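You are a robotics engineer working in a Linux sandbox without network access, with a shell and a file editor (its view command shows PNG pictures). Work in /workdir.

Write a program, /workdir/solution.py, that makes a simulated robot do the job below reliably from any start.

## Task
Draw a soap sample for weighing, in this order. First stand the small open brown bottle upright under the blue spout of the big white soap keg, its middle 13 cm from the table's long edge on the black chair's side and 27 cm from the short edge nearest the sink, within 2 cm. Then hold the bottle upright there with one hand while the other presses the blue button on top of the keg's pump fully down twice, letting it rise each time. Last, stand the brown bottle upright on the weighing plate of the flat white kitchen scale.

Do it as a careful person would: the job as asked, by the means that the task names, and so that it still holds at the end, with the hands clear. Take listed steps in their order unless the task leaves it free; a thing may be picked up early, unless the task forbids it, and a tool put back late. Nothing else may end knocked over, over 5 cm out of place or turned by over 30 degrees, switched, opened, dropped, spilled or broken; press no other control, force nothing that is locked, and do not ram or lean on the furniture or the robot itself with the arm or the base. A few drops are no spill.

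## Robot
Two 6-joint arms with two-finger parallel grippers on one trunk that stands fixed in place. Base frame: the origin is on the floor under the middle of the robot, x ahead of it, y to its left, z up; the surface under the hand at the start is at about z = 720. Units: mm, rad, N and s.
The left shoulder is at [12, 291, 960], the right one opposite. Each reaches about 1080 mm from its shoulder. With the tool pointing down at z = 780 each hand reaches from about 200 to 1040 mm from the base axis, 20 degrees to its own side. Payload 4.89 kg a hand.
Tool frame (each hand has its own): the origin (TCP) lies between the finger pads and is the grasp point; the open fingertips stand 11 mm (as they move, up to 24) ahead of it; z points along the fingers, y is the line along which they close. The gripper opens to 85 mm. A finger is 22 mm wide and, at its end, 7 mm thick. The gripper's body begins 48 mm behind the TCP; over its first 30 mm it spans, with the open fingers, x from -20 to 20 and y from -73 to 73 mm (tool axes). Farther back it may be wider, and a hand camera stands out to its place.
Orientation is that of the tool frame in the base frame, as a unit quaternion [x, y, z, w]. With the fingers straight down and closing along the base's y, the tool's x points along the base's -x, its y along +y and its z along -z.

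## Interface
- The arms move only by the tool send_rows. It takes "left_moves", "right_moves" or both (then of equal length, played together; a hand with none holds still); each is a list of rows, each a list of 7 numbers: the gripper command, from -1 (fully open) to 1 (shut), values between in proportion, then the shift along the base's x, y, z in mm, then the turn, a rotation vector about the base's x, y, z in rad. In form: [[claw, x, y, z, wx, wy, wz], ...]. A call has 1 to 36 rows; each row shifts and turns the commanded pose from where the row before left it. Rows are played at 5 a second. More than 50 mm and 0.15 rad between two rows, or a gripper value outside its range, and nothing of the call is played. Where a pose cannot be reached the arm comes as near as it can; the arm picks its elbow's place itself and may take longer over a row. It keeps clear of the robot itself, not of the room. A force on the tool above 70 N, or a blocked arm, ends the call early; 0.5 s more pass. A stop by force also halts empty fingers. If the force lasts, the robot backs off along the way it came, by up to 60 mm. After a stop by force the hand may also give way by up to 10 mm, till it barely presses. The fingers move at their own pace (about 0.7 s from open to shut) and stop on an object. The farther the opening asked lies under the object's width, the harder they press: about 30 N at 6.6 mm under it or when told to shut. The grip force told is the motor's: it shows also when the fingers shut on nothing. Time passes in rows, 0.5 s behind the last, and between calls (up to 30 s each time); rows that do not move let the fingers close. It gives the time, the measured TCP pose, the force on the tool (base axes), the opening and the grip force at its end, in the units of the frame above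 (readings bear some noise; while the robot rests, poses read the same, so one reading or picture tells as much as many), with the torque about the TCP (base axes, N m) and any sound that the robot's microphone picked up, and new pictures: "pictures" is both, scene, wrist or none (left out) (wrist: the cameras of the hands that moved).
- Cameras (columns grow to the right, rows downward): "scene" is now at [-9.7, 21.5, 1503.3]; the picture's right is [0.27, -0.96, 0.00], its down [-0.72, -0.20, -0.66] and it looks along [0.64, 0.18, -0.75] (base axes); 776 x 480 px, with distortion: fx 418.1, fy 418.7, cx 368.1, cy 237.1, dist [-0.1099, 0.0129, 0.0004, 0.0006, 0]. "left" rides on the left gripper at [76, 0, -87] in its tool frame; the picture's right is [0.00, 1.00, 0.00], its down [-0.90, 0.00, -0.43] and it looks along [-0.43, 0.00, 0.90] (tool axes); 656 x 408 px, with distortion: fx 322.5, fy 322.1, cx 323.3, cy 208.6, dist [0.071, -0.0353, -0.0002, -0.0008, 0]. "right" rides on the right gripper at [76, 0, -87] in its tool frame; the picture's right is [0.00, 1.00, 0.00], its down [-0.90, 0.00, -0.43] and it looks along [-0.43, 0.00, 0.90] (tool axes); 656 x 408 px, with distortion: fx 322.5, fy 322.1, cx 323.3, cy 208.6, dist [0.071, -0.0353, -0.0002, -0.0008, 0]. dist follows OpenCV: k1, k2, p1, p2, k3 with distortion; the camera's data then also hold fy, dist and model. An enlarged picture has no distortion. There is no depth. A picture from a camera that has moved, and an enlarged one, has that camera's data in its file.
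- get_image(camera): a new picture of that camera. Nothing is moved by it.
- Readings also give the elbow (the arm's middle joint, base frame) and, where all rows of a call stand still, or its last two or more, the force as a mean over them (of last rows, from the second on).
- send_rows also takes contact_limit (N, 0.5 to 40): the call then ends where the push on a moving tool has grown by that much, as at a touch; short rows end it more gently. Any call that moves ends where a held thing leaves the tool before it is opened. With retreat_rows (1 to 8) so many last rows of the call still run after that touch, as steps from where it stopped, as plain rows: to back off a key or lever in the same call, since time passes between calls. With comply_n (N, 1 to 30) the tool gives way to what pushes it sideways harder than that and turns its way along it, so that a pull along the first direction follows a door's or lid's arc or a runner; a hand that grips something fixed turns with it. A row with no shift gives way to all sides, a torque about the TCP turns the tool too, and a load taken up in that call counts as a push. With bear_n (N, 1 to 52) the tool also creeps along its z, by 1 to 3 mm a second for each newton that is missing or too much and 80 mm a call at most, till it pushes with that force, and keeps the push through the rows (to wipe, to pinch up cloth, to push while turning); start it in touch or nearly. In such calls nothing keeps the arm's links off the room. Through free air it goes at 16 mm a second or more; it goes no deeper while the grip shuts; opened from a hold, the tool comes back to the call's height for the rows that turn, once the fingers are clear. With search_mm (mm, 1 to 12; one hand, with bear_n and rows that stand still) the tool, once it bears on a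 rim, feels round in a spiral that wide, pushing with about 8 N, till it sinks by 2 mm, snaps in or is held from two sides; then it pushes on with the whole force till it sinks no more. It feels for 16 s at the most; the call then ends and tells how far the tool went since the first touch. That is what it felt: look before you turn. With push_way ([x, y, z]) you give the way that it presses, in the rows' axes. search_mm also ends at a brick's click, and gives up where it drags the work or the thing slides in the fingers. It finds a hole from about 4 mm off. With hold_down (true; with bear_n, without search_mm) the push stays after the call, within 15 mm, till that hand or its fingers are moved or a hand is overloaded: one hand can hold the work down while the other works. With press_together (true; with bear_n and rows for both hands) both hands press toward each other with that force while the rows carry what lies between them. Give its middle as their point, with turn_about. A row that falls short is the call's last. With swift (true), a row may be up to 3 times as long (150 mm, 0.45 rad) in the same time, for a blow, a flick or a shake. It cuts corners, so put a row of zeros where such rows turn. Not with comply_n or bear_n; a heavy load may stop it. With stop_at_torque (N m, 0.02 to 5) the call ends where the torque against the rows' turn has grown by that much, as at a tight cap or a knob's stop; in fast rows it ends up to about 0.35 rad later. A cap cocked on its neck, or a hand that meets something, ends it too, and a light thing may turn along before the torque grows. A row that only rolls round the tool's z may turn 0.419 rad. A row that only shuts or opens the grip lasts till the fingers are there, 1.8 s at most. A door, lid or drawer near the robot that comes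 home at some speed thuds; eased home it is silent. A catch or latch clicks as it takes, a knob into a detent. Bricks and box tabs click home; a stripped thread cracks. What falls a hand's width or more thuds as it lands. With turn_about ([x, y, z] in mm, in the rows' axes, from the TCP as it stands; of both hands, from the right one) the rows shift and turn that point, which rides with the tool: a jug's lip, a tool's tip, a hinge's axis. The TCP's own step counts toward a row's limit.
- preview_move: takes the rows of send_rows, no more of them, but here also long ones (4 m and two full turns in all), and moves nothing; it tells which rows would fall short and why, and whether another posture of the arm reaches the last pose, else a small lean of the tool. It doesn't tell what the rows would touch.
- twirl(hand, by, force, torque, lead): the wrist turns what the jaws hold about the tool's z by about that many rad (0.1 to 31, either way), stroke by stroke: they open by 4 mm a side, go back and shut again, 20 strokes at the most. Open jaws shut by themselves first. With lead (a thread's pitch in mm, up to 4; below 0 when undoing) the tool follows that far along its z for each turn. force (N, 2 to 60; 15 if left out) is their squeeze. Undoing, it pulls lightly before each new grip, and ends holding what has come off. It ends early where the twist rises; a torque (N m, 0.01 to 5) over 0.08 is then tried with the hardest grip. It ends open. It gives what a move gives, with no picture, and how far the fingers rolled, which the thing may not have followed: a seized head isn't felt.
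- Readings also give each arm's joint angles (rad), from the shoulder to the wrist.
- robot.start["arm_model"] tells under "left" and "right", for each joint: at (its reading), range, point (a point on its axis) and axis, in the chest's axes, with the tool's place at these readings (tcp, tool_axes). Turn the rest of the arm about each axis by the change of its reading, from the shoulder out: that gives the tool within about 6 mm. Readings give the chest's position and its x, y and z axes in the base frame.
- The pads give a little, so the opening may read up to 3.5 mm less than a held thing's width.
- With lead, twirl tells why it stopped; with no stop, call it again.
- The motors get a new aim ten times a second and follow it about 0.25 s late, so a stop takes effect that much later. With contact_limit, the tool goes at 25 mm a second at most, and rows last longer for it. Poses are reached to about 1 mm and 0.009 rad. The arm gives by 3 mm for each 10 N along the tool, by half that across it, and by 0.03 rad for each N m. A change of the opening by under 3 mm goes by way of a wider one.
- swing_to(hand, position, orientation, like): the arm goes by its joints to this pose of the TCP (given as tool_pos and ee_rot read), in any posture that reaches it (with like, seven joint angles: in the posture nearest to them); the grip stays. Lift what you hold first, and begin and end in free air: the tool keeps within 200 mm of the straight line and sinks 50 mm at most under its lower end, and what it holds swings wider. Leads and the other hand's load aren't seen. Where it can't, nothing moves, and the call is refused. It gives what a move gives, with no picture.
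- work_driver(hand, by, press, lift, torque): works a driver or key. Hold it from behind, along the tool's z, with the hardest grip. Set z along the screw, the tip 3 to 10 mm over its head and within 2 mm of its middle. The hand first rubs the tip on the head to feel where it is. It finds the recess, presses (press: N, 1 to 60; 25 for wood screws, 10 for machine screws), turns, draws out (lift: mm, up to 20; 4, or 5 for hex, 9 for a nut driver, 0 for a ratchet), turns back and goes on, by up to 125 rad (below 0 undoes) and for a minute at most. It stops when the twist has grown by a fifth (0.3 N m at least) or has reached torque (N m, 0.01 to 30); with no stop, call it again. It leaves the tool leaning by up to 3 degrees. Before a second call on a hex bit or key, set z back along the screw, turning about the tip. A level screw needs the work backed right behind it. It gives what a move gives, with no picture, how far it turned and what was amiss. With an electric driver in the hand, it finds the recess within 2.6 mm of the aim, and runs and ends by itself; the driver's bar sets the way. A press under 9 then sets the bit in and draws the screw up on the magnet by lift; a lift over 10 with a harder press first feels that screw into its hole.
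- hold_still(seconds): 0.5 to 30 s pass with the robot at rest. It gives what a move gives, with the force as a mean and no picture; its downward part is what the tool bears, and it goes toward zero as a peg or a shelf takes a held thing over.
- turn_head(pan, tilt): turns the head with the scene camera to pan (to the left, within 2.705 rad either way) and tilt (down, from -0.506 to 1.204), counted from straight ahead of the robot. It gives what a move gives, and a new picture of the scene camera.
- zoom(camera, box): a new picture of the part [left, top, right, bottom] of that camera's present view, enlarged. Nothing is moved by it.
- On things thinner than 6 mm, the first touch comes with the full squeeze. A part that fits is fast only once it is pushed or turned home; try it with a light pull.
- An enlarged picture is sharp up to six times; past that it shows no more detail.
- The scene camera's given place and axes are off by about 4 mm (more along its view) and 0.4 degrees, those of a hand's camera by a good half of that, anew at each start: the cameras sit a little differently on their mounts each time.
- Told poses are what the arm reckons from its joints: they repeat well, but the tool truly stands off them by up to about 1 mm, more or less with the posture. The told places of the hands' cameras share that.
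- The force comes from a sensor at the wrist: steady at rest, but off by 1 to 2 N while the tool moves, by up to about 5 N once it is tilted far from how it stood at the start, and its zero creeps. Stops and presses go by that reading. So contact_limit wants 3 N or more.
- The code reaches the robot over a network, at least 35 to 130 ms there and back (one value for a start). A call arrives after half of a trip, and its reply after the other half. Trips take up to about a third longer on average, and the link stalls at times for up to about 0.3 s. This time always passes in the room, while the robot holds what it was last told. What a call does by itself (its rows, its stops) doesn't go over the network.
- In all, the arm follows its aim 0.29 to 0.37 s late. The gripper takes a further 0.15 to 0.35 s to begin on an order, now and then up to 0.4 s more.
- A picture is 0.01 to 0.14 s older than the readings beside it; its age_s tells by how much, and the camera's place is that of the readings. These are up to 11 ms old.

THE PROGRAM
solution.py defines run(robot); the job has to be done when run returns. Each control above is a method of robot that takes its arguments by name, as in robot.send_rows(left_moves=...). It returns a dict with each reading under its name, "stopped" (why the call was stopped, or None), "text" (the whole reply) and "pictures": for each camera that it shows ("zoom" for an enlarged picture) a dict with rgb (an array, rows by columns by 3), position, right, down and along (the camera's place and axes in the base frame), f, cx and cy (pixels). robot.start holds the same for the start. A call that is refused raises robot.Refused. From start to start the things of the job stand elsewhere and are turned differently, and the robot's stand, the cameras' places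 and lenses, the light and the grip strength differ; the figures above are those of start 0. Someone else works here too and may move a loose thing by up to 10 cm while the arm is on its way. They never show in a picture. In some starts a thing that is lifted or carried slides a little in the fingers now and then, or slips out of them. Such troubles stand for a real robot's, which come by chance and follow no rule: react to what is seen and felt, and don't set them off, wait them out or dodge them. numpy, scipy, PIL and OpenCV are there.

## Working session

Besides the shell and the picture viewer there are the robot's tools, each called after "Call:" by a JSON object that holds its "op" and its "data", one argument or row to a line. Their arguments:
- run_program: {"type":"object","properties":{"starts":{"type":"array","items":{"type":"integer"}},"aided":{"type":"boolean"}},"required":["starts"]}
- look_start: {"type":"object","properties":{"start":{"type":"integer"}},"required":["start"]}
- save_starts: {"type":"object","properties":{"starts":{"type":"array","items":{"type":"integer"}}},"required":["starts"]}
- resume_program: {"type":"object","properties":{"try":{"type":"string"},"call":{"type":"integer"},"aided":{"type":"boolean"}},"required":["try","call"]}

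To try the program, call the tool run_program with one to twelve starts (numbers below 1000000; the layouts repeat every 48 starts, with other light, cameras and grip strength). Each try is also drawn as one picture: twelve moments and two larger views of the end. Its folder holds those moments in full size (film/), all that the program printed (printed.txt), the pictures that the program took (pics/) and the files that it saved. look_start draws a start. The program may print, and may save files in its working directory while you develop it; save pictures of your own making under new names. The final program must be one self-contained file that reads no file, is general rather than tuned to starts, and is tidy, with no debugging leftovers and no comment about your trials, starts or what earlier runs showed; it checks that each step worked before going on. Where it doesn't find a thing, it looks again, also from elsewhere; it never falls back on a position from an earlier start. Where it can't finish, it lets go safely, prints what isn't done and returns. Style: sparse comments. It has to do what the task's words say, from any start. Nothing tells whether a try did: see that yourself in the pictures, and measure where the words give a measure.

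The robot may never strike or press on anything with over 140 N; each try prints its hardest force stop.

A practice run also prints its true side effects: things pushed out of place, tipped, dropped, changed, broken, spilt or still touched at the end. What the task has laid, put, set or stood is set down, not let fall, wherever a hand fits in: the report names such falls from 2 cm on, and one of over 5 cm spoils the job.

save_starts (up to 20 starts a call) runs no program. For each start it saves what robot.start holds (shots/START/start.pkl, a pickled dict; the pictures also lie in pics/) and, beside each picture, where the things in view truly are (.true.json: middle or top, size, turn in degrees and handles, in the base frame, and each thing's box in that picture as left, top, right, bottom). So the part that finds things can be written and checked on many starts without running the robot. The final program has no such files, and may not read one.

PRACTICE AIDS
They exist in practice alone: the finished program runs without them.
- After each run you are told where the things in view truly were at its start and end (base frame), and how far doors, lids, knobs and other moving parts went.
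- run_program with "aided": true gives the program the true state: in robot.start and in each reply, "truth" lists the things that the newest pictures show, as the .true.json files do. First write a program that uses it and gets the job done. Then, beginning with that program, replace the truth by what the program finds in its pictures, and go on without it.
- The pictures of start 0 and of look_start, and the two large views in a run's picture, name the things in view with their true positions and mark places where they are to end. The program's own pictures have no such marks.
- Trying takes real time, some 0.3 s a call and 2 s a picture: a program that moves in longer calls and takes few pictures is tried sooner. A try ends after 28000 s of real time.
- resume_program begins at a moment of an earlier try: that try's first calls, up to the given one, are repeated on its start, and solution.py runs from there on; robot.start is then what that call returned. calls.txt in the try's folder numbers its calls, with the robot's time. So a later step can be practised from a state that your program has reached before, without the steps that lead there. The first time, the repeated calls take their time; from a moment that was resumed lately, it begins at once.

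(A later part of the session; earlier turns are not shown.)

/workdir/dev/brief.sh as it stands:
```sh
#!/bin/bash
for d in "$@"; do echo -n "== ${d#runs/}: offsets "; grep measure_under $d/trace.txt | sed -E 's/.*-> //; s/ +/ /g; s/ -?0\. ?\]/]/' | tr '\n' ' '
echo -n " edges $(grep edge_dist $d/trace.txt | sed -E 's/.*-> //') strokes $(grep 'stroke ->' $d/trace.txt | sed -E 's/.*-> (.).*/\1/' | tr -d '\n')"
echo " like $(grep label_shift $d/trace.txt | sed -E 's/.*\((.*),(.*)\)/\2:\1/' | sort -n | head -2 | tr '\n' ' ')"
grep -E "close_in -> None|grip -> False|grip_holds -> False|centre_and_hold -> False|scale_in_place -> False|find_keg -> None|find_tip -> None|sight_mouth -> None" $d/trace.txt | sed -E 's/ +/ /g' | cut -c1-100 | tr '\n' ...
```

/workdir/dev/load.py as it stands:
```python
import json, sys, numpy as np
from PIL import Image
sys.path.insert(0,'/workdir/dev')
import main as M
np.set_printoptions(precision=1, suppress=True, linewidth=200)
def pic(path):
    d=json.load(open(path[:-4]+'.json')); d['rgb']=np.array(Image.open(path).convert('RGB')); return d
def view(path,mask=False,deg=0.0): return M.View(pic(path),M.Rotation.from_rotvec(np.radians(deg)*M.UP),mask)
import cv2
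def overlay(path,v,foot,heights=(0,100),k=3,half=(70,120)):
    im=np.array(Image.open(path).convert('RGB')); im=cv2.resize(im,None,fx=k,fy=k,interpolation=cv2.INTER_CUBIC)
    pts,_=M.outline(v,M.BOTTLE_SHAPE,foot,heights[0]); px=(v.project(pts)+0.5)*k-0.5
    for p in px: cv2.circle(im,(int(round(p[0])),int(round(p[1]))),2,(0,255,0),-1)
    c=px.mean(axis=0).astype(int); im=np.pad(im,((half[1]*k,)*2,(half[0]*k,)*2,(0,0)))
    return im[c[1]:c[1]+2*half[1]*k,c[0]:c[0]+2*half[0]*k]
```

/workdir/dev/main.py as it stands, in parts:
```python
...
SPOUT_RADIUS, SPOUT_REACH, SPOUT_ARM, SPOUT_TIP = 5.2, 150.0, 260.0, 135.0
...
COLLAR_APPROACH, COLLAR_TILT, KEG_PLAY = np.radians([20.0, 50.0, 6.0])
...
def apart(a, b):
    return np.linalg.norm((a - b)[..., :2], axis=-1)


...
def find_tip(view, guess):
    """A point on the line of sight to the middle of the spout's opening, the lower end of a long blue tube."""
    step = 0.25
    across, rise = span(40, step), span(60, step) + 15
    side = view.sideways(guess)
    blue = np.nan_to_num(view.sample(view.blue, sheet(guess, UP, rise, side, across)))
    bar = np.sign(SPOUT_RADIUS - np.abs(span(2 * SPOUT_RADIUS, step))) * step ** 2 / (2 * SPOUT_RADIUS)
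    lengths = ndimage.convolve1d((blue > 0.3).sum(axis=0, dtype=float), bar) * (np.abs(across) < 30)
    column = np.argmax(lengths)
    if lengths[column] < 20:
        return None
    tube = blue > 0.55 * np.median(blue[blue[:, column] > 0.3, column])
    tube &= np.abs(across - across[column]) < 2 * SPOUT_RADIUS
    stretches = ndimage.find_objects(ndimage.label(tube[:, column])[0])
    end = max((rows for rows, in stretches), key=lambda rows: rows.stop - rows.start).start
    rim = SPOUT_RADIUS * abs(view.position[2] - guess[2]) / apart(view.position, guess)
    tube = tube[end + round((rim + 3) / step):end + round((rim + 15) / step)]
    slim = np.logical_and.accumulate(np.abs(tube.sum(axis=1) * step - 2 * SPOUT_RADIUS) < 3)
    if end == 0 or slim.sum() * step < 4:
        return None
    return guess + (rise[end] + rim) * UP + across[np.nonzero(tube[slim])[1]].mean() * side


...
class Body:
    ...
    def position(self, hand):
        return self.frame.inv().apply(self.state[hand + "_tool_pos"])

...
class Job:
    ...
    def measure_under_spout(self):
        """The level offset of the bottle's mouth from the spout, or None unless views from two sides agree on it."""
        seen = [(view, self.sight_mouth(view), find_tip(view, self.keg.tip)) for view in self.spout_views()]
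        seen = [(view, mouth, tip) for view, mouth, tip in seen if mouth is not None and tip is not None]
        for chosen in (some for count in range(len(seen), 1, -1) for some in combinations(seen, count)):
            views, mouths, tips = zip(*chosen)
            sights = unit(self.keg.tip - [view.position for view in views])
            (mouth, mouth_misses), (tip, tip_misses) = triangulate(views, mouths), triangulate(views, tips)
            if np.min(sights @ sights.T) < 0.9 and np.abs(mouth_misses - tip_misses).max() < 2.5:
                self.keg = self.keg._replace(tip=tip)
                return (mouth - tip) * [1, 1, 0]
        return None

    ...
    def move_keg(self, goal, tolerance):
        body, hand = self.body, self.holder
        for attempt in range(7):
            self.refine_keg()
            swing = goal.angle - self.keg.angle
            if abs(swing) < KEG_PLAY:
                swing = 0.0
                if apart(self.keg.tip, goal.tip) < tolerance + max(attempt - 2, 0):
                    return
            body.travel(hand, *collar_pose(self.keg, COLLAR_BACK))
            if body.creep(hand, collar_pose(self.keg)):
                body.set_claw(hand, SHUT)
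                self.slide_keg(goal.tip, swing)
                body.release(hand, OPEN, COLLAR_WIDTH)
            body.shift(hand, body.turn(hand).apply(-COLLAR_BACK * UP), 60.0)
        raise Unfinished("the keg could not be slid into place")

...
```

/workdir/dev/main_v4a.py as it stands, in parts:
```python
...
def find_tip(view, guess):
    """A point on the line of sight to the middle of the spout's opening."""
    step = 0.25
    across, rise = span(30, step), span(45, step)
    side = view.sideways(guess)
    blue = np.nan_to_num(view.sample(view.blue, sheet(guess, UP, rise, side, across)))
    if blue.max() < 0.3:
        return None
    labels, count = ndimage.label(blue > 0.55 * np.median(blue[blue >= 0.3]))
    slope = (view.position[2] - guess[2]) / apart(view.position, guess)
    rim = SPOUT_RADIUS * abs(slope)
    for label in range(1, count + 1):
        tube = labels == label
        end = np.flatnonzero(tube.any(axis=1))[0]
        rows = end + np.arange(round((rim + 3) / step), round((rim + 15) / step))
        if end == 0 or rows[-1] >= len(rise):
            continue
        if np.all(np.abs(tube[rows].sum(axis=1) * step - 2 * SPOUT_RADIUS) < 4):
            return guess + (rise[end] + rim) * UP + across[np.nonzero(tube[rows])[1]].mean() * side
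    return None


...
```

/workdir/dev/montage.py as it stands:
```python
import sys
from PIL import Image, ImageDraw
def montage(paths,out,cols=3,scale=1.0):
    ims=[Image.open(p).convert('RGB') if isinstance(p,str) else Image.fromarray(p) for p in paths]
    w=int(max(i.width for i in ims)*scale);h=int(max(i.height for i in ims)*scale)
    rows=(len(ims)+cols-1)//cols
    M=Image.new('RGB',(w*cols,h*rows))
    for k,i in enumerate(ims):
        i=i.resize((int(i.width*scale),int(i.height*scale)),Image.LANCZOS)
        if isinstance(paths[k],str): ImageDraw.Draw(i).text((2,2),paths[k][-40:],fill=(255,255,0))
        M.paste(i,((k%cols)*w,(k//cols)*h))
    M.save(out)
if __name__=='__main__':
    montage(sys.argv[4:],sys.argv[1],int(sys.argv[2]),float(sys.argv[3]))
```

View /workdir/dev/m1.png

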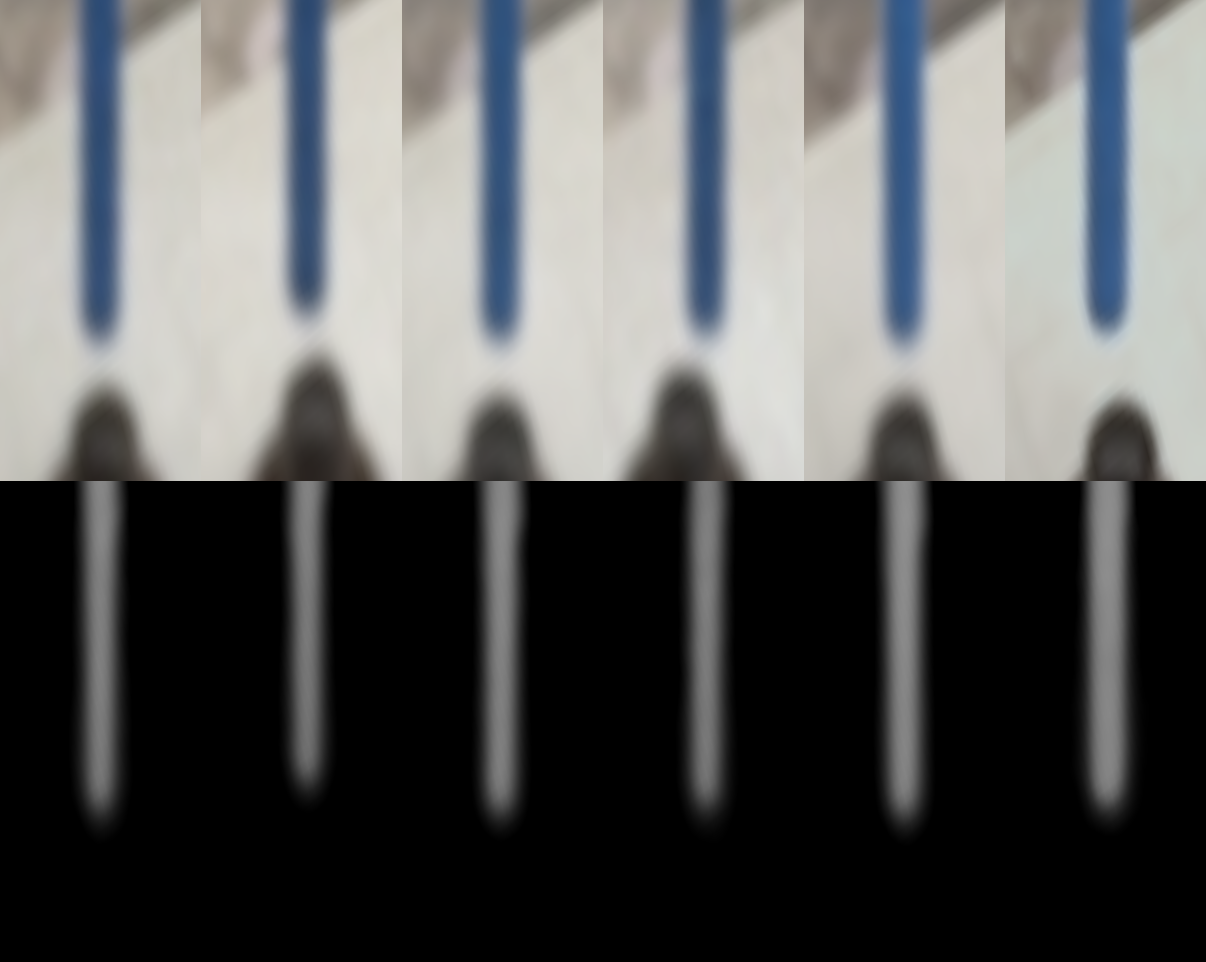

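```bash
cd /workdir; python3 - <<'E'
s=open('dev/main.py').read()
def rep(a,b,n=1):
    global s
    assert s.count(a)==n,(a,s.count(a))
    s=s.replace(a,b)
rep('convolve1d((blue > 0.3).sum','convolve1d((blue > 0.25).sum')
rep('tube = blue > 0.55 * np.median(blue[blue[:, column] > 0.3, column])','tube = blue > 0.42 * np.median(blue[blue[:, column] > 0.25, column])')
rep('step - 2 * SPOUT_RADIUS) < 3)','step - 2 * SPOUT_RADIUS) < 4)')
open('dev/main.py','w').write(s)
E
python3 dev/test_tip.py | sed -E 's/ cos.*//; s/ +/ /g'
```

```text
009_start11/041_left d0.3 0.8 0.3 fails[0, 0, 0] worst 0.3 off[ 0.1 -2.1 -36. ] res 0.9
009_start12/046_left d0.0 0.5 0.1 fails[0, 0, 0] worst 0.3 off[ 1.4 -2. -36.2] res 1.5
009_start13/046_left d0.3 0.8 0.1 fails[0, 0, 0] worst 0.2 off[ -0.1 0.1 -35.7] res 0.7
009_start15/044_left d0.3 0.8 0.0 fails[0, 0, 0] worst 0.3 off[ -0.3 1.5 -35.7] res 1.8
009_start17/050_left d0.2 0.5 0.3 fails[0, 0, 0] worst 0.3 off[ 5.6 1.9 -35.8] res 0.9
009_start18/041_left d0.2 0.8 0.0 fails[0, 0, 0] worst 0.3 off[ 2.6 1.3 -35.8] res 1.1
009_start4/041_left d0.3 0.5 0.3 fails[0, 0, 0] worst 0.3 off[ 4.5 -4.3 -36.8] res 1.2
009_start5/046_left d0.2 0.5 0.3 fails[0, 0, 0] worst 0.3 off[ 1.1 0.7 -35.6] res 1.4
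009_start6/087_left d0.2 0.5 0.2 fails[0, 0, 0] worst 0.3 off[ -8.1 6.7 -34.8] res 1.5
009_start7/036_left d0.3 0.8 0.3 fails[0, 0, 0] worst 0.3 off[ 2.4 -3.4 -36.4] res 0.8
009_start8/041_left d0.2 0.5 0.3 fails[0, 0, 0] worst 0.3 off[ 1.3 0.1 -35.6] res 1.2
009_start9/034_left d0.3 0.5 0.3 fails[0, 0, 0] worst 0.3 off[ -5.2 5.4 -35.4] res 1.3
010_start147/039_left d0.3 0.5 0.3 fails[0, 0, 0] worst 0.3 off[ -1.5 1.5 -35.8] res 1.0
010_start19/056_left d0.3 0.8 0.3 fails[0, 0, 0] worst 0.2 off[ 1.2 -0.1 -36.2] res 1.3
010_start202/053_left d0.3 0.5 0.3 fails[0, 0, 0] worst 0.3 off[ -1.3 2.6 -36.2] res 1.8
010_start254/037_left d0.0 0.5 0.1 fails[0, 0, 0] worst 0.2 off[ 0.8 -3.2 -36.3] res 0.9
010_start303/044_left d0.3 0.5 0.0 fails[0, 0, 0] worst 0.3 off[ -0.6 0.6 -35.9] res 1.0
010_start353/051_left d0.2 0.8 0.0 fails[0, 0, 0] worst 0.2 off[ -1.8 0.4 -35. ] res 0.9
010_start54/072_left d0.2 0.5 0.1 fails[0, 0, 0] worst 0.3 off[ -4.5 5.2 -35.5] res 1.3
010_start96/032_left d0.3 0.5 0.2 fails[0, 0, 0] worst 0.3 off[ -1.8 1. -35.4] res 1.0
011_start59/050_left d0.0 0.5 0.3 fails[0, 0, 0] worst 0.3 off[ -4.3 4.1 -35.8] res 1.2
011_start63/048_left d0.3 0.8 0.3 fails[0, 0, 0] worst 0.2 off[ -1.1 -0.5 -36.3] res 1.0
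012_start107/052_left d0.3 0.5 0.2 fails[0, 0, 0] worst 0.3 off[ -1.9 -2. -36. ] res 1.1
012_start114/055_left d0.3 0.5 0.1 fails[0, 0, 0] worst 0.3 off[ -5.1 2.2 -35.2] res 1.4
013_start20/053_left d0.2 0.8 0.3 fails[0, 0, 0] worst 0.3 off[ -4.8 2.3 -35.2] res 0.9
013_start21/043_left d0.3 0.5 0.3 fails[0, 0, 0] worst 0.3 off[ -2.5 -3.8 -36.5] res 1.4
013_start23/055_left d0.3 0.8 0.3 fails[0, 0, 0] worst 0.3 off[ -2.6 1.6 -35.4] res 1.4
013_start24/041_left d0.3 0.8 0.0 fails[0, 0, 0] worst 0.2 off[ -1. -0.3 -36.1] res 1.5
013_start25/051_left d0.3 0.5 0.3 fails[0, 0, 0] worst 0.3 off[ -8.9 2.2 -34.9] res 1.1
013_start26/045_left d0.3 0.5 0.3 fails[0, 0, 0] worst 0.3 off[ -2.1 2.9 -35.3] res 0.8
013_start27/039_left d0.2 0.5 0.3 fails[0, 0, 0] worst 0.3 off[ -2.9 6.5 -35.5] res 1.5
013_start28/056_left d0.3 0.8 0.3 fails[0, 0, 0] worst 0.3 off[ -4.5 1.8 -35.2] res 0.9
016_start30/039_left d0.3 0.5 0.3 fails[0, 0, 0] worst 0.3 off[ -0.3 1.3 -35.3] res 1.3
016_start31/034_left d0.3 0.5 0.3 fails[0, 0, 0] worst 0.3 off[ 4.4 -3.3 -36.3] res 1.3
016_start32/062_left d0.3 0.8 0.3 fails[0, 0, 0] worst 0.3 off[ -0.4 0. -35.5] res 1.4
016_start33/041_left d0.3 0.8 0.3 fails[0, 0, 0] worst 0.3 off[ -5. 1.7 -35.3] res 0.9
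016_start34/048_left d0.3 0.5 0.3 fails[0, 0, 0] worst 0.3 off[ -1.2 -0.7 -36.3] res 1.0
016_start35/041_left d0.3 0.5 0.2 fails[0, 0, 0] worst 0.4 off[ -2.3 -2.4 -35.8] res 1.3
016_start36/044_left d0.2 0.5 0.3 fails[0, 0, 0] worst 0.3 off[ -0.2 -0.2 -36. ] res 1.0
016_start37/048_left d0.3 0.5 0.3 fails[0, 0, 0] worst 0.3 off[ 0.9 -0.9 -36.3] res 1.1
029_start22/143_right d0.3 0.3 0.3 0.0 fails[0, 0, 0, 0] worst 0.3 off[ 2.1 -6.1 -35.9] res 0.8
029_start22/152_right d0.3 0.3 0.2 0.0 fails[0, 0, 0, 0] worst 0.3 off[ 2.1 -6.5 -35.9] res 0.6
029_start22/175_right d0.3 N 26.9 0.3 fails[0, 6, 0, 0] worst 0.3 off[ -3.6 -12.5 -35.9] res 0.6
029_start22/198_right d0.3 0.3 0.3 0.3 fails[0, 0, 0, 0] worst 0.3 off[ 0.5 0.3 -36.2] res 0.6
027_start29/101_left d0.2 0.3 o o fails[0, 0, 0, 0] worst 0.2 off[ 2.4 4.4 -36. ] res 0.2
```

```bash
cd /workdir; sed -i 's/np.abs(mouth_misses - tip_misses).max() < 2.5/np.abs(mouth_misses - tip_misses).max() < 3/' dev/main.py; sed -n '136,187p;413,495p' runs/029_start22/trace.txt | grep -v find_keg | sed -E 's/ scale.*//; s/ +/ /g; s/play -> //' | grep -v "w8[45]" | cut -c1-130; echo; sed -n '96,118p;199,221p' runs/029_start29/trace.txt | grep -v find_keg | sed -E 's/ scale.*//; s/ +/ /g; s/play -> //' | grep -v "w8[45]" | cut -c1-130
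```

```text
97.0 True R[ 868.2 -170.9 964. ] w59.6 g21.6 F[-4.5, 6.2, 0.8] 
98.1 True R[ 869. -170.3 964.1] w59.6 g21.9 F[-5.7, 12.2, 1.8] 
100.2 True R[ 853.5 -172.5 963.8] w59.6 g21.1 F[5.7, -10.5, 0.5] 
102.7 True R[ 826.6 -165.8 963.7] w59.6 g21.3 F[5.1, -7.6, -0.8] 
104.8 True R[ 805.5 -157.8 963.9] w59.6 g20.7 F[0.8, -10.5, 0.5] 
106.9 True R[ 785.9 -146.4 963.6] w59.6 g21.5 F[0.4, -10.1, 1.1] 
109.0 True R[ 768.4 -133.7 963.7] w59.2 g20.4 F[-0.8, -11.7, 0.2] 
111.2 True R[ 752.6 -117.4 963.7] w59.2 g20.9 F[-3.1, -9.1, 0.3] 
113.2 True R[ 739.5 -100. 963.6] w59.2 g19.7 F[-4.9, -10.1, 0.7] 
115.4 True R[730.1 -80. 963.8] w59.2 g20.4 F[-6.8, -10.3, 2.8] 
117.5 True R[722.2 -57.9 963.7] w59.2 g20.0 F[-8.2, -7.8, 2.0] 
119.6 True R[718.5 -36.3 963.4] w59.2 g20.1 F[-4.2, -5.8, 2.6] 
121.7 True R[718.1 -14.4 963.3] w59.2 g20.5 F[-8.2, -7.2, 0.7] 
123.8 True R[720.5 6.9 963. ] w59.2 g20.4 F[-10.9, -4.0, 0.0] 
124.9 True R[720.6 7.1 963. ] w59.2 g20.2 F[-10.4, -3.9, 0.4] 
124.9 slide_keg -> None
135.6 refine_keg -> None keg([ 724.9 7.1 1046. ],[874.7 -0.7 855. ])
148.9 True R[724.6 6. 963.2] w59.6 g22.3 F[-4.1, 0.5, 3.1] 
151.0 True R[720. -9.4 962.8] w59.6 g22.0 F[9.5, 3.8, 1.1] 
152.9 True R[719.9 1.9 962.7] w59.2 g20.7 F[-7.3, -6.8, 2.6] 
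154.2 True R[720.5 6.7 962.8] w59.2 g20.6 F[-9.0, -7.4, 0.2] 
154.2 slide_keg -> None
165.3 refine_keg -> None keg([ 721.3 9.4 1046. ],[870. -10.2 855. ])
178.9 True R[721.5 7.9 964.2] w59.6 g21.5 F[-9.0, -0.8, 5.4] 
180.4 True R[720.8 3. 964.1] w59.6 g21.7 F[10.3, 8.3, 2.8] 
181.7 True R[719.9 -1.3 964.3] w59.6 g21.5 F[10.4, 8.3, 1.5] 
181.7 slide_keg -> None
192.3 refine_keg -> None keg([ 720.5 1.2 1046. ],[869.5 -16.4 855. ])
392.2 refine_keg -> None keg([ 719.9 1.1 1046. ],[869.1 -14.6 855. ])
405.8 True R[719. -0.7 962.7] w59.6 g21.6 F[-3.8, 0.8, 1.7] 
407.1 True R[719.1 -0.9 962.7] w59.6 g21.3 F[8.9, 6.6, 0.5] 
409.4 True R[718. -25.8 962.2] w59.6 g21.6 F[9.5, 7.8, 0.5] 
411.5 True R[719.1 -47.9 962.3] w59.6 g21.8 F[4.5, 11.6, 0.2] 
413.6 True R[724.9 -69. 962.2] w59.6 g22.2 F[4.2, 10.7, 0.2] 
415.7 True R[734.1 -87.1 961.9] w59.6 g21.2 F[3.4, 12.4, 0.0] 
417.8 True R[ 743.9 -106. 962.2] w58.7 g20.7 F[0.5, 13.2, 0.7] 
419.9 True R[ 756.9 -122.4 962.1] w58.7 g20.2 F[1.1, 10.7, 0.1] 
422.0 True R[ 771.8 -137.9 962.1] w58.7 g20.4 F[-2.2, 11.6, -0.2] 
424.1 True R[ 789.7 -148.8 962.1] w58.7 g20.5 F[-2.8, 10.1, 0.3] 
426.2 True R[ 808.8 -159.6 962. ] w59.2 g20.6 F[-4.0, 8.8, 0.4] 
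428.3 True R[ 828.4 -165.6 962.1] w59.2 g20.9 F[-6.9, 11.1, 0.8] 
430.4 True R[ 848.4 -171.3 962.2] w59.2 g20.4 F[-9.3, 7.2, -0.3] 
432.5 True R[ 871.1 -171.5 962.7] w59.2 g20.8 F[-9.9, 6.2, 1.1] 
433.6 True R[ 871.2 -171.4 962.7] w59.2 g20.6 F[-3.9, 0.7, -0.4] 
433.6 slide_keg -> None
443.6 refine_keg -> None keg([ 868.1 -187.8 1046. ],[903.1 -41.9 855. ])
455.8 True R[ 866.3 -186.6 963.8] w59.6 g21.7 F[-2.4, 5.5, 1.2] 
458.7 True R[ 836.6 -170.5 963.3] w59.6 g21.7 F[4.7, -10.6, -0.3] 
460.4 True R[ 846.1 -167.9 963.7] w59.6 g20.7 F[-6.2, 10.4, 0.5] 
462.7 True R[ 869.9 -171.1 963.4] w59.2 g20.2 F[-1.2, 7.3, -2.4] 
463.8 True R[ 870.3 -171. 963.4] w59.2 g20.6 F[-8.8, 8.9, 0.4] 
463.8 slide_keg -> None
473.2 refine_keg -> None keg([ 871.8 -176.3 1046. ],[895.3 -28.1 855. ])
485.4 True R[ 869.8 -174.4 963.3] w59.6 g21.7 F[-3.2, 8.6, 1.7] 
487.7 True R[ 849.8 -171.5 963.2] w59.6 g21.8 F[5.6, -10.5, 0.4] 
489.0 True R[ 851.3 -170. 963.1] w59.6 g21.7 F[-7.9, 8.0, -0.3] 
490.9 True R[ 869.9 -170.6 963.1] w59.2 g20.2 F[-8.4, 9.5, 0.3] 
492.0 True R[ 870.1 -170.4 963.1] w59.2 g20.6 F[-5.8, 11.2, 0.1] 
492.0 slide_keg -> None
502.3 refine_keg -> None keg([ 871.4 -174.8 1046. ],[891. -26.1 855. ])
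514.3 True R[ 868.9 -174. 963. ] w59.6 g21.4 F[-2.6, 5.7, 1.8] 
516.4 True R[ 852.4 -171.2 962.7] w59.6 g21.9 F[6.8, -7.8, 0.1] 
518.3 True R[ 864.9 -171.1 962.6] w59.6 g21.4 F[-3.5, 4.0, -1.4] 
519.6 True R[ 870.2 -170.8 962.8] w59.6 g21.0 F[-10.5, 8.8, 2.1] 
519.6 slide_keg -> None
530.1 refine_keg -> None keg([ 872.6 -173.3 1046. ],[882.4 -23.6 855. ])
542.3 True R[ 870.8 -171.2 962.3] w59.6 g22.2 F[-4.3, 8.8, 2.3] 
544.0 True R[ 862.1 -171.7 962.3] w59.6 g22.0 F[8.1, -7.6, -0.8] 
545.1 True R[ 858.6 -171.4 962.3] w59.6 g21.3 F[6.3, -8.7, 0.1] 
545.1 slide_keg -> None
555.0 refine_keg -> None keg([ 860.7 -173. 1046. ],[872.5 -23.5 855. ])

80.9 True L[ 920.7 -162.2 963.4] w59.6 g41.3 F[-6.5, -6.7, 6.2] 
82.0 True L[ 921.2 -162.4 963.4] w59.6 g41.1 F[-6.4, -8.0, 3.4] 
84.2 True L[ 907.2 -162.2 963.2] w59.6 g41.4 F[12.7, 1.7, 3.4] 
86.5 True L[ 879.4 -156.7 963.1] w59.6 g41.0 F[13.8, 1.9, 2.1] 
88.7 True L[ 859.3 -149.9 963.3] w59.6 g41.4 F[13.5, -1.3, 2.7] 
90.8 True L[ 840.8 -139.7 963.3] w59.6 g41.1 F[10.2, -6.2, 4.0] 
92.9 True L[ 823. -127.2 963.1] w59.6 g40.6 F[13.6, -5.1, 2.0] 
95.1 True L[ 807.4 -111.4 963.2] w59.6 g40.9 F[10.4, -9.0, 1.8] 
97.2 True L[795. -94.5 963.2] w59.6 g41.2 F[13.8, -7.3, 1.8] 
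99.4 True L[784. -75.4 963.3] w59.6 g40.9 F[12.9, -8.5, 1.3] 
101.5 True L[776.1 -55.7 963.2] w59.6 g41.0 F[8.4, -10.2, 1.2] 
103.6 True L[771.9 -34.2 963.2] w59.6 g41.3 F[9.2, -10.9, 1.0] 
104.8 True L[771.9 -34. 963.2] w59.6 g41.0 F[5.2, -11.1, 1.1] 
104.8 slide_keg -> None
114.8 refine_keg -> None keg([ 772.7 -38. 1046. ],[920.6 -12.6 855. ])
215.6 True L[771.2 -35. 963.6] w59.6 g41.1 F[-4.9, 5.3, 3.1] 
216.7 True L[771.2 -35.6 963.5] w59.6 g41.4 F[-7.7, 0.8, 3.5] 
218.9 True L[777.7 -56.5 963.8] w59.6 g41.7 F[-3.9, 3.6, 0.7] 
221.0 True L[784.3 -76.7 964. ] w59.6 g42.0 F[-8.4, -2.2, 3.3] 
223.2 True L[795.8 -95.3 963.9] w59.6 g41.2 F[-9.8, -2.2, 4.2] 
225.3 True L[ 808.3 -112.2 963.6] w59.6 g41.6 F[-9.8, -5.2, 3.0] 
227.4 True L[ 823.4 -128.2 963.9] w59.6 g40.9 F[-8.6, -6.9, 5.3] 
229.6 True L[ 841.4 -139.7 963.7] w59.6 g41.2 F[-7.2, -7.0, 4.1] 
231.9 True L[ 860.1 -150.2 963.8] w59.6 g41.1 F[-7.2, -9.9, 3.4] 
234.1 True L[ 881.1 -156.6 963.8] w59.6 g41.2 F[-4.1, -7.4, 3.0] 
236.2 True L[ 902.2 -160.4 963.8] w59.6 g41.2 F[-1.7, -11.2, 9.6] 
238.4 True L[ 921.6 -163.1 963.9] w59.6 g41.3 F[-2.4, -9.3, 3.1] 
239.5 True L[ 923.1 -162.6 963.9] w59.6 g41.6 F[-5.3, -12.3, 6.5] 
239.5 slide_keg -> None
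249.1 refine_keg -> None keg([ 926.8 -163.3 1046. ],[928.7 -13.3 855. ])
```

```bash
cd /workdir; python3 - <<'E'
s=open('dev/main.py').read()
def rep(a,b,n=1):
    global s
    assert s.count(a)==n,(a,s.count(a))
    s=s.replace(a,b)
rep('''                if apart(self.keg.tip, goal.tip) < tolerance + max(attempt - 2, 0):
                    return
''','''                if apart(self.keg.tip, goal.tip) < tolerance + max(attempt - 2, 0):
                    return
            elif attempt:
                # A keg that lags has play in the fingers, which a correction must take up first.
                swing += KEG_PLAY * np.sign(swing)
''')
open('dev/main.py','w').write(s)
E
cat dev/main.py dev/trace.py > solution.py
```

```text
(no output)
```

Call:
{"op": "run_program", "data": {
  "starts": [70,118,166,214,77,125,173,221]
}}

```text
start 70: the program ran to its end; ended at 419 s after 266 calls; force stops 0; side effects: none; picture: runs/030_start70/film.png
truly, at the start (base frame, mm): brown bottle middle [508.0, -346.0, 770.0], turned -29.0 degrees; filling spot top [608.0, -622.0, 720.0], turned 135.0 degrees; soap pump middle [502.0, -728.0, 1040.0], slid to -0.0 (shut 0.0, open 40.0); kitchen scale pan top [646.0, -306.0, 738.0], turned -135.0 degrees
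truly, at the end (base frame, mm): brown bottle middle [641.0, -307.0, 788.0], turned -103.0 degrees; filling spot top [608.0, -622.0, 720.0], turned 135.0 degrees; soap pump middle [494.0, -717.0, 1040.0], slid to -0.0 (shut 0.0, open 40.0); kitchen scale pan top [646.0, -306.0, 738.0], turned -135.0 degrees; kitchen scale tare button middle [533.0, -272.0, 739.0], slid to -0.0 (shut 0.0, open 2.0); kitchen scale middle [633.0, -293.0, 729.0], turned -135.0 degrees; small bottle middle [688.0, -107.0, 772.0], turned 15.0 degrees; small bottle middle [746.0, -162.0, 772.0], turned 55.0 degrees
truly, parts that move: soap pump slides from 0 (shut) to 40 (open) mm: -0 at the start, -0 to 40 on the way, -0 at the end; kitchen scale tare button slides from 0 (shut) to 2 (open) mm: -0 at the start, -0 to -0 on the way, -0 at the end
The sample is drawn and stands on the scale.

start 118: the program ran to its end; ended at 480 s after 296 calls; force stops 0; side effects: none; picture: runs/030_start118/film.png
truly, at the start (base frame, mm): brown bottle middle [508.0, -346.0, 770.0], turned -29.0 degrees; filling spot top [608.0, -622.0, 720.0], turned 135.0 degrees; soap pump middle [502.0, -728.0, 1040.0], slid to -0.0 (shut 0.0, open 40.0); kitchen scale pan top [646.0, -306.0, 738.0], turned -135.0 degrees; bottle cap middle [318.0, -502.0, 817.0], turned 135.0 degrees
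truly, at the end (base frame, mm): brown bottle middle [644.0, -304.0, 788.0], turned -81.0 degrees; filling spot top [608.0, -622.0, 720.0], turned 135.0 degrees; soap pump middle [513.0, -737.0, 1040.0], slid to -0.0 (shut 0.0, open 40.0); kitchen scale pan top [646.0, -306.0, 738.0], turned -135.0 degrees; kitchen scale tare button middle [533.0, -272.0, 739.0], slid to -0.0 (shut 0.0, open 2.0); kitchen scale middle [633.0, -293.0, 729.0], turned -135.0 degrees; small bottle middle [688.0, -107.0, 772.0], turned 15.0 degrees; small bottle middle [746.0, -162.0, 772.0], turned 55.0 degrees
truly, parts that move: soap pump slides from 0 (shut) to 40 (open) mm: -0 at the start, -0 to 40 on the way, -0 at the end; kitchen scale tare button slides from 0 (shut) to 2 (open) mm: -0 at the start, -0 to -0 on the way, -0 at the end
The sample is drawn and stands on the scale.

start 166: the program ran to its end; ended at 555 s after 337 calls; force stops 0; side effects: none; picture: runs/030_start166/film.png
truly, at the start (base frame, mm): brown bottle middle [508.0, -346.0, 770.0], turned -29.0 degrees; filling spot top [608.0, -622.0, 720.0], turned 135.0 degrees; soap pump middle [502.0, -728.0, 1040.0], slid to -0.0 (shut 0.0, open 40.0); kitchen scale pan top [646.0, -306.0, 738.0], turned -135.0 degrees
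truly, at the end (base frame, mm): brown bottle middle [647.0, -308.0, 788.0], turned -109.0 degrees; filling spot top [608.0, -622.0, 720.0], turned 135.0 degrees; soap pump middle [502.0, -729.0, 1040.0], slid to -0.0 (shut 0.0, open 40.0); kitchen scale pan top [646.0, -306.0, 738.0], turned -135.0 degrees; kitchen scale tare button middle [533.0, -272.0, 739.0], slid to -0.0 (shut 0.0, open 2.0); kitchen scale middle [633.0, -293.0, 729.0], turned -135.0 degrees; small bottle middle [688.0, -107.0, 772.0], turned 15.0 degrees; small bottle middle [746.0, -162.0, 772.0], turned 55.0 degrees
truly, parts that move: soap pump slides from 0 (shut) to 40 (open) mm: -0 at the start, -0 to 40 on the way, -0 at the end; kitchen scale tare button slides from 0 (shut) to 2 (open) mm: -0 at the start, -0 to -0 on the way, -0 at the end
The sample is drawn and stands on the scale.

start 214: the program ran to its end; ended at 523 s after 319 calls; force stops 0; side effects: none; picture: runs/030_start214/film.png
truly, at the start (base frame, mm): brown bottle middle [508.0, -346.0, 770.0], turned -29.0 degrees; filling spot top [608.0, -622.0, 720.0], turned 135.0 degrees; soap pump middle [502.0, -728.0, 1040.0], slid to -0.0 (shut 0.0, open 40.0); kitchen scale pan top [646.0, -306.0, 738.0], turned -135.0 degrees
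truly, at the end (base frame, mm): brown bottle middle [645.0, -306.0, 788.0], turned -94.0 degrees; filling spot top [608.0, -622.0, 720.0], turned 135.0 degrees; soap pump middle [495.0, -722.0, 1040.0], slid to -0.0 (shut 0.0, open 40.0); kitchen scale pan top [646.0, -306.0, 738.0], turned -135.0 degrees; kitchen scale tare button middle [533.0, -272.0, 739.0], slid to -0.0 (shut 0.0, open 2.0); kitchen scale middle [633.0, -293.0, 729.0], turned -135.0 degrees; small bottle middle [688.0, -107.0, 772.0], turned 15.0 degrees; small bottle middle [746.0, -162.0, 772.0], turned 55.0 degrees
truly, parts that move: soap pump slides from 0 (shut) to 40 (open) mm: -0 at the start, -0 to 40 on the way, -0 at the end; kitchen scale tare button slides from 0 (shut) to 2 (open) mm: -0 at the start, -0 to -0 on the way, -0 at the end
The sample is drawn and stands on the scale.

start 77: the program ran to its end; ended at 199 s after 109 calls; force stops 0; side effects: none; picture: runs/030_start77/film.png
truly, at the start (base frame, mm): brown bottle middle [502.0, 450.0, 770.0], turned -14.0 degrees; filling spot top [658.0, 643.0, 720.0], turned -135.0 degrees; soap pump middle [764.0, 537.0, 1040.0], slid to -0.0 (shut 0.0, open 40.0); kitchen scale pan top [342.0, 681.0, 738.0], turned -45.0 degrees
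truly, at the end (base frame, mm): brown bottle middle [502.0, 450.0, 770.0], turned -14.0 degrees; soap pump middle [764.0, 537.0, 1040.0], slid to -0.0 (shut 0.0, open 40.0); kitchen scale pan top [342.0, 681.0, 738.0], turned -45.0 degrees; kitchen scale tare button middle [307.0, 569.0, 739.0], slid to -0.0 (shut 0.0, open 2.0); kitchen scale middle [329.0, 668.0, 729.0], turned -45.0 degrees; small bottle middle [143.0, 723.0, 772.0], turned 105.0 degrees; small bottle middle [197.0, 781.0, 772.0], turned 145.0 degrees
truly, parts that move: soap pump slides from 0 (shut) to 40 (open) mm: -0 at the start, -0 to -0 on the way, -0 at the end; kitchen scale tare button slides from 0 (shut) to 2 (open) mm: -0 at the start, -0 to -0 on the way, -0 at the end
Not done: stand the bottle under the spout; press the pump twice; stand the bottle on the scale (the bottle could not be gripped).

start 125: the program ran to its end; ended at 481 s after 275 calls; force stops 0; side effects: none; picture: runs/030_start125/film.png
truly, at the start (base frame, mm): brown bottle middle [502.0, 450.0, 770.0], turned -14.0 degrees; filling spot top [657.0, 644.0, 720.0], turned -135.0 degrees; soap pump middle [764.0, 538.0, 1040.0], slid to -0.0 (shut 0.0, open 40.0); kitchen scale pan top [341.0, 681.0, 738.0], turned -45.0 degrees
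truly, at the end (base frame, mm): brown bottle middle [347.0, 682.0, 788.0], turned 23.0 degrees; soap pump middle [761.0, 534.0, 1040.0], slid to -0.0 (shut 0.0, open 40.0); kitchen scale pan top [341.0, 681.0, 738.0], turned -45.0 degrees; kitchen scale tare button middle [307.0, 569.0, 739.0], slid to -0.0 (shut 0.0, open 2.0); kitchen scale middle [329.0, 668.0, 729.0], turned -45.0 degrees; small bottle middle [143.0, 723.0, 772.0], turned 105.0 degrees; small bottle middle [197.0, 781.0, 772.0], turned 145.0 degrees
truly, parts that move: soap pump slides from 0 (shut) to 40 (open) mm: -0 at the start, -0 to 40 on the way, -0 at the end; kitchen scale tare button slides from 0 (shut) to 2 (open) mm: -0 at the start, -0 to -0 on the way, -0 at the end
The sample is drawn and stands on the scale.

start 173: the program ran to its end; ended at 355 s after 219 calls; force stops 0; side effects: none; picture: runs/030_start173/film.png
truly, at the start (base frame, mm): brown bottle middle [502.0, 450.0, 770.0], turned -14.0 degrees; filling spot top [658.0, 643.0, 720.0], turned -135.0 degrees; soap pump middle [764.0, 537.0, 1040.0], slid to -0.0 (shut 0.0, open 40.0); kitchen scale pan top [342.0, 681.0, 738.0], turned -45.0 degrees
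truly, at the end (base frame, mm): brown bottle middle [464.0, 628.0, 770.0], turned 43.0 degrees; soap pump middle [767.0, 539.0, 1040.0], slid to -0.0 (shut 0.0, open 40.0); kitchen scale middle [329.0, 668.0, 729.0], turned -45.0 degrees; sponge middle [506.0, 732.0, 736.0]; measuring jug middle [431.0, 912.0, 792.0], turned -55.0 degrees
truly, parts that move: soap pump slides from 0 (shut) to 40 (open) mm: -0 at the start, -0 to 40 on the way, -0 at the end; kitchen scale tare button slides from 0 (shut) to 2 (open) mm: -0 at the start, -0 to -0 on the way, -0 at the end
Not done: stand the bottle on the scale (a pose is out of reach).

start 221: the program ran to its end; ended at 365 s after 227 calls; force stops 0; side effects: none; picture: runs/030_start221/film.png
truly, at the start (base frame, mm): brown bottle middle [502.0, 450.0, 770.0], turned -14.0 degrees; filling spot top [657.0, 644.0, 720.0], turned -135.0 degrees; soap pump middle [764.0, 538.0, 1040.0], slid to -0.0 (shut 0.0, open 40.0); kitchen scale pan top [341.0, 681.0, 738.0], turned -45.0 degrees
truly, at the end (base frame, mm): brown bottle middle [338.0, 682.0, 788.0], turned 26.0 degrees; soap pump middle [764.0, 536.0, 1040.0], slid to -0.0 (shut 0.0, open 40.0); kitchen scale tare button middle [307.0, 569.0, 739.0], slid to -0.0 (shut 0.0, open 2.0); kitchen scale middle [329.0, 668.0, 729.0], turned -45.0 degrees; small bottle middle [143.0, 723.0, 772.0], turned 105.0 degrees; small bottle middle [197.0, 781.0, 772.0], turned 145.0 degrees
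truly, parts that move: soap pump slides from 0 (shut) to 40 (open) mm: -0 at the start, -0 to 40 on the way, -0 at the end; kitchen scale tare button slides from 0 (shut) to 2 (open) mm: -0 at the start, -0 to -0 on the way, -0 at the end
The sample is drawn and stands on the scale.
```

```bash
cd /workdir; dev/brief.sh runs/030_start* | cut -c1-400; echo; sed -n '10,50p' runs/030_start77/trace.txt | sed -E 's/ +/ /g' | cut -c1-170; echo; tail -28 runs/030_start173/trace.txt | sed -E 's/ +/ /g' | cut -c1-200
```

```text
== 030_start118: offsets [-5.3 4.6] [-1.6 6.9] [-1.6 6.3] [ 0.8 2.] [ 0.4 0.4]  edges [128. 266.] strokes TT like 0.94:0.00 0.95:0.00 
     4.8 find_keg -> None;205.6 find_tip -> None;214.5 find_tip -> None;214.5 sight_mouth -> None;241.4 find_tip -> None;241.4 sight_mouth -> None;268.3 find_tip -> None;268.3 sight_mouth -> None;278.8 sight_mouth -> None;
== 030_start125: offsets [ 5.7 -5.1] [ 4.6 -3.2] [ 4.6 -3.] [-1.9 1.1] [ 0.2 -1.3]  edges [128. 270.] strokes TT like 0.91:0.00 0.91:0.00 
     175.7 sight_mouth -> None;204.9 sight_mouth -> None;233.6 sight_mouth -> None;243.8 sight_mouth -> None;
== 030_start166: offsets [ 2.8 -0.5] [-4.6 -1.6] [-4.7 -1.5] [ 1.1 0.]  edges [130. 272.] strokes TT like 0.39:13.97 0.47:16.45 
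     5.0 find_keg -> None;37.2 grip_holds -> False;76.6 grip_holds -> False;253.7 find_tip -> None;262.5 find_tip -> None;262.5 sight_mouth -> None;289.5 find_tip -> None;289.5 sight_mouth -> None;299.9 sight_mouth -> None;491.3 grip_holds -> False;
== 030_start173: offsets [ 0.5 1.1] [-0.3 4.8] [-0.3 4.4] [ 1. -1.3]  edges [128. 268.] strokes TT like 0.76:3.60 0.86:0.00 
     160.4 sight_mouth -> None;187.1 sight_mouth -> None;196.9 sight_mouth -> None;334.6 grip_holds -> False;
== 030_start214: offsets [-9.3 7.6] [-7. 6.1] [-6.9 6.4] [ 3.1 2.6] [ 0.2 0.4]  edges [128. 268.] strokes TT like 0.66:0.60 0.66:0.60 
     4.7 find_keg -> None;49.5 grip_holds -> False;253.9 find_tip -> None;262.7 find_tip -> None;262.7 sight_mouth -> None;290.1 find_tip -> None;290.1 sight_mouth -> None;317.3 find_tip -> None;317.3 sight_mouth -> None;327.2 sight_mouth -> None;
== 030_start221: offsets [-0.4 2.] [ 3.3 -1.3] [ 3.2 -1.3] [ 0.9 -0.9]  edges [126. 268.] strokes TT like 0.78:0.00 0.80:0.00 
     164.9 sight_mouth -> None;192.0 sight_mouth -> None;202.0 sight_mouth -> None;
== 030_start70: offsets [-3.6 2.3] [-2.9 -0.2] [-3.1 -0.1] [ 1.8 0.1]  edges [126. 266.] strokes TT like 0.87:0.00 0.88:0.00 
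     4.9 find_keg -> None;179.4 find_tip -> None;188.1 find_tip -> None;188.1 sight_mouth -> None;214.6 find_tip -> None;214.6 sight_mouth -> None;224.9 sight_mouth -> None;
== 030_start77: offsets  edges [126. 266.] strokes  like 
     26.0 close_in -> None;48.5 close_in -> None;71.0 close_in -> None;93.6 close_in -> None;116.0 close_in -> None;138.6 close_in -> None;161.1 close_in -> None;183.7 close_in -> None;

11.0 play -> True L[ 750.4 -89.5 1199.9] w85.1 g0.1 F[-0.6, 0.3, 0.0] 
13.8 play -> True L[ 617.3 212.8 1140.1] w85.1 g0.1 F[0.4, 0.4, -0.6] 
13.8 look_down -> (V[ 675 -92 1287],V[ 542 213 1226])
13.8 find_scale -> ([692.5 270. 738. ],0.05)
13.8 find_bottle -> ([672.2 -11.4 720. ],1.00)
13.8 find_bottle -> ([671.4 -7.9 720. ],1.00)
13.8 spot_bottle -> [672.2 -11.4 720. ]
13.8 survey -> (V[ 675 -92 1287],V[ 542 213 1226]) keg([ 922.3 -123.1 1046. ],[916.4 26.8 855. ]) scale([692.5 270. 738. ],0.05) foot[672.2 -11.4 720. ]
13.8 edge_distances -> [126. 266.]
13.8 grip_azimuth -> -1.57
19.9 play -> True L[673. 81.5 938.5] w74.3 g0.0 F[-1.4, 0.7, -0.1] 
19.9 find_bottle -> ([673. -6.4 720. ],0.90)
19.9 spot_bottle -> [673. -6.4 720. ]
19.9 close_in -> [673. -6.4 720. ]
21.7 play -> True L[672.4 84. 858.8] w74.3 g0.2 F[-1.0, 0.9, -0.4] 
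21.7 find_bottle -> ([673.4 -11.1 720. ],0.99)
21.7 spot_bottle -> [673.4 -11.1 720. ]
21.7 close_in -> [673.4 -11.1 720. ]
26.0 play -> True L[673.3 34.5 809.5] w74.3 g0.1 F[-1.1, 0.8, -0.4] 
26.0 find_bottle -> (None,0.65)
26.0 find_bottle -> (None,0.65)
26.0 spot_bottle -> None
26.0 close_in -> None
28.2 play -> True L[673. 83.3 858.3] w74.3 g0.1 F[-1.1, 0.7, -0.9] 
29.7 play -> True L[672.8 83.9 938.2] w74.3 g0.0 F[-0.9, 0.5, -0.7] 
29.7 withdraw -> None
33.9 play -> True L[ 751.2 -91.7 1200.2] w74.3 g0.1 F[-0.4, 0.3, -0.1] 
36.7 play -> True L[ 620.4 220.6 1140.3] w74.3 g0.0 F[0.0, 0.4, 0.2] 
36.7 look_down -> (V[ 676 -95 1287],V[ 545 221 1227])
36.7 find_scale -> ([692.5 270. 738. ],0.05)
36.7 find_bottle -> ([672.1 -11.5 720. ],1.00)
36.7 find_bottle -> ([671.3 -8.4 720. ],1.00)
36.7 spot_bottle -> [672.1 -11.5 720. ]
36.7 survey -> (V[ 676 -95 1287],V[ 545 221 1227]) keg([ 922.3 -123.1 1046. ],[916.4 26.8 855. ]) scale([692.5 270. 738. ],0.05) foot[672.1 -11.5 720. ]
36.7 grip_azimuth -> -1.57
42.3 play -> True L[672.3 81.5 938.4] w74.3 g0.0 F[-1.0, 0.4, -0.2] 
42.3 find_bottle -> ([673.2 -7.7 720. ],0.91)
42.3 spot_bottle -> [673.2 -7.7 720. ]
42.3 close_in -> [673.2 -7.7 720. ]
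44.2 play -> True L[672.7 83.5 858.4] w74.3 g0.0 F[-1.1, 0.6, -0.8] 
44.2 find_bottle -> ([673.2 -12.6 720. ],1.00)

330.2 grip_holds -> True
330.2 carry_leg -> True
330.2 find_scale -> None
330.2 scale_in_place -> True
332.3 play -> True L[765. 139.3 801.3] w38.8 g37.4 F[2.4, 0.4, -1.6] 
332.3 label_shift -> (0.00,0.93)
332.3 grip_holds -> True
332.3 carry_leg -> True
332.3 find_scale -> None
332.3 scale_in_place -> True
334.6 play -> True L[764.8 168.6 800.8] w38.5 g37.8 F[2.3, -0.6, -1.7] 
334.6 label_shift -> (3.60,0.76)
334.6 grip_holds -> False
334.6 carry_leg -> False
336.4 play -> True L[765.3 138.8 801. ] w38.5 g38.1 F[1.7, 0.0, -1.2] 
336.4 carry -> False
341.3 play -> False L[765.1 139. 770.5] w38.5 g38.1 F[1.7, -0.1, 0.0] stopped in row 22 (left hand): the force on the tool changed by as much as was asked; the 
342.4 play -> False L[765. 139.1 770.5] w38.5 g37.7 F[2.0, -0.1, 0.1] stopped in row 3 (left hand): the force on the tool changed by as much as was asked; the c
342.4 set_down -> None keg([ 930.3 -136.5 1046. ],[930.3 13.5 855. ]) scale([700. 260. 738.],0.02) foot[766. 138.1 720. ]
344.1 play -> True L[765. 139.1 770.5] w74.9 g0.0 F[2.2, -0.3, -0.4] 
345.6 play -> True L[736.9 167.6 808.9] w74.9 g0.0 F[1.7, 0.1, -1.1] 
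347.5 play -> True L[737.1 167.6 808.9] w74.9 g0.1 F[1.3, -0.3, -0.9] 
348.4 play -> True L[737. 167.5 808.9] w74.9 g0.0 F[1.6, 0.2, -0.9] 
353.2 play -> True L[ 736.6 167.6 1130.3] w74.9 g0.2 F[1.5, 0.0, -1.2] 
354.1 play -> True R[ 51.2 -571. 1250.6] w85.0 g0.0 F[-0.1, 0.3, -0.1] 
355.0 play -> True R[ 51.2 -571. 1250.6] w85.0 g0.0 F[-0.2, 0.3, 0.2] 
355.0 return_keg -> None
355.0 give_up -> None
```

```bash
cd /workdir; ls runs/030_start77/pics/*.png | head -14 | tr '\n' ' '; python3 - <<'E'
import sys,glob
sys.path.insert(0,'/workdir/dev')
from load import *
fs=[f for f in sorted(glob.glob('runs/030_start77/pics/*_left.png')) if view(f).position[2]<880][:2]
print(fs)
import os; os.system('python3 dev/montage.py dev/m1.png 2 1 '+' '.join(fs))
E
grep "look_around" runs/030_start77/trace.txt | cut -c1-200
```

```text
runs/030_start77/pics/000_left.png runs/030_start77/pics/000_right.png runs/030_start77/pics/000_scene.png runs/030_start77/pics/002_scene.png runs/030_start77/pics/003_scene.png runs/030_start77/pics/005_left.png runs/030_start77/pics/007_left.png runs/030_start77/pics/010_left.png runs/030_start77/pics/013_left.png runs/030_start77/pics/015_left.png runs/030_start77/pics/018_left.png runs/030_start77/pics/023_left.png runs/030_start77/pics/025_left.png runs/030_start77/pics/028_left.png ['runs/030_start77/pics/015_left.png', 'runs/030_start77/pics/018_left.png']
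6.5  look_around -> None keg([ 905.  -123.8 1046. ],[916.8  25.7 855. ]) scale([690.  262.5 738. ],0.03) footNone frame 42.75
```

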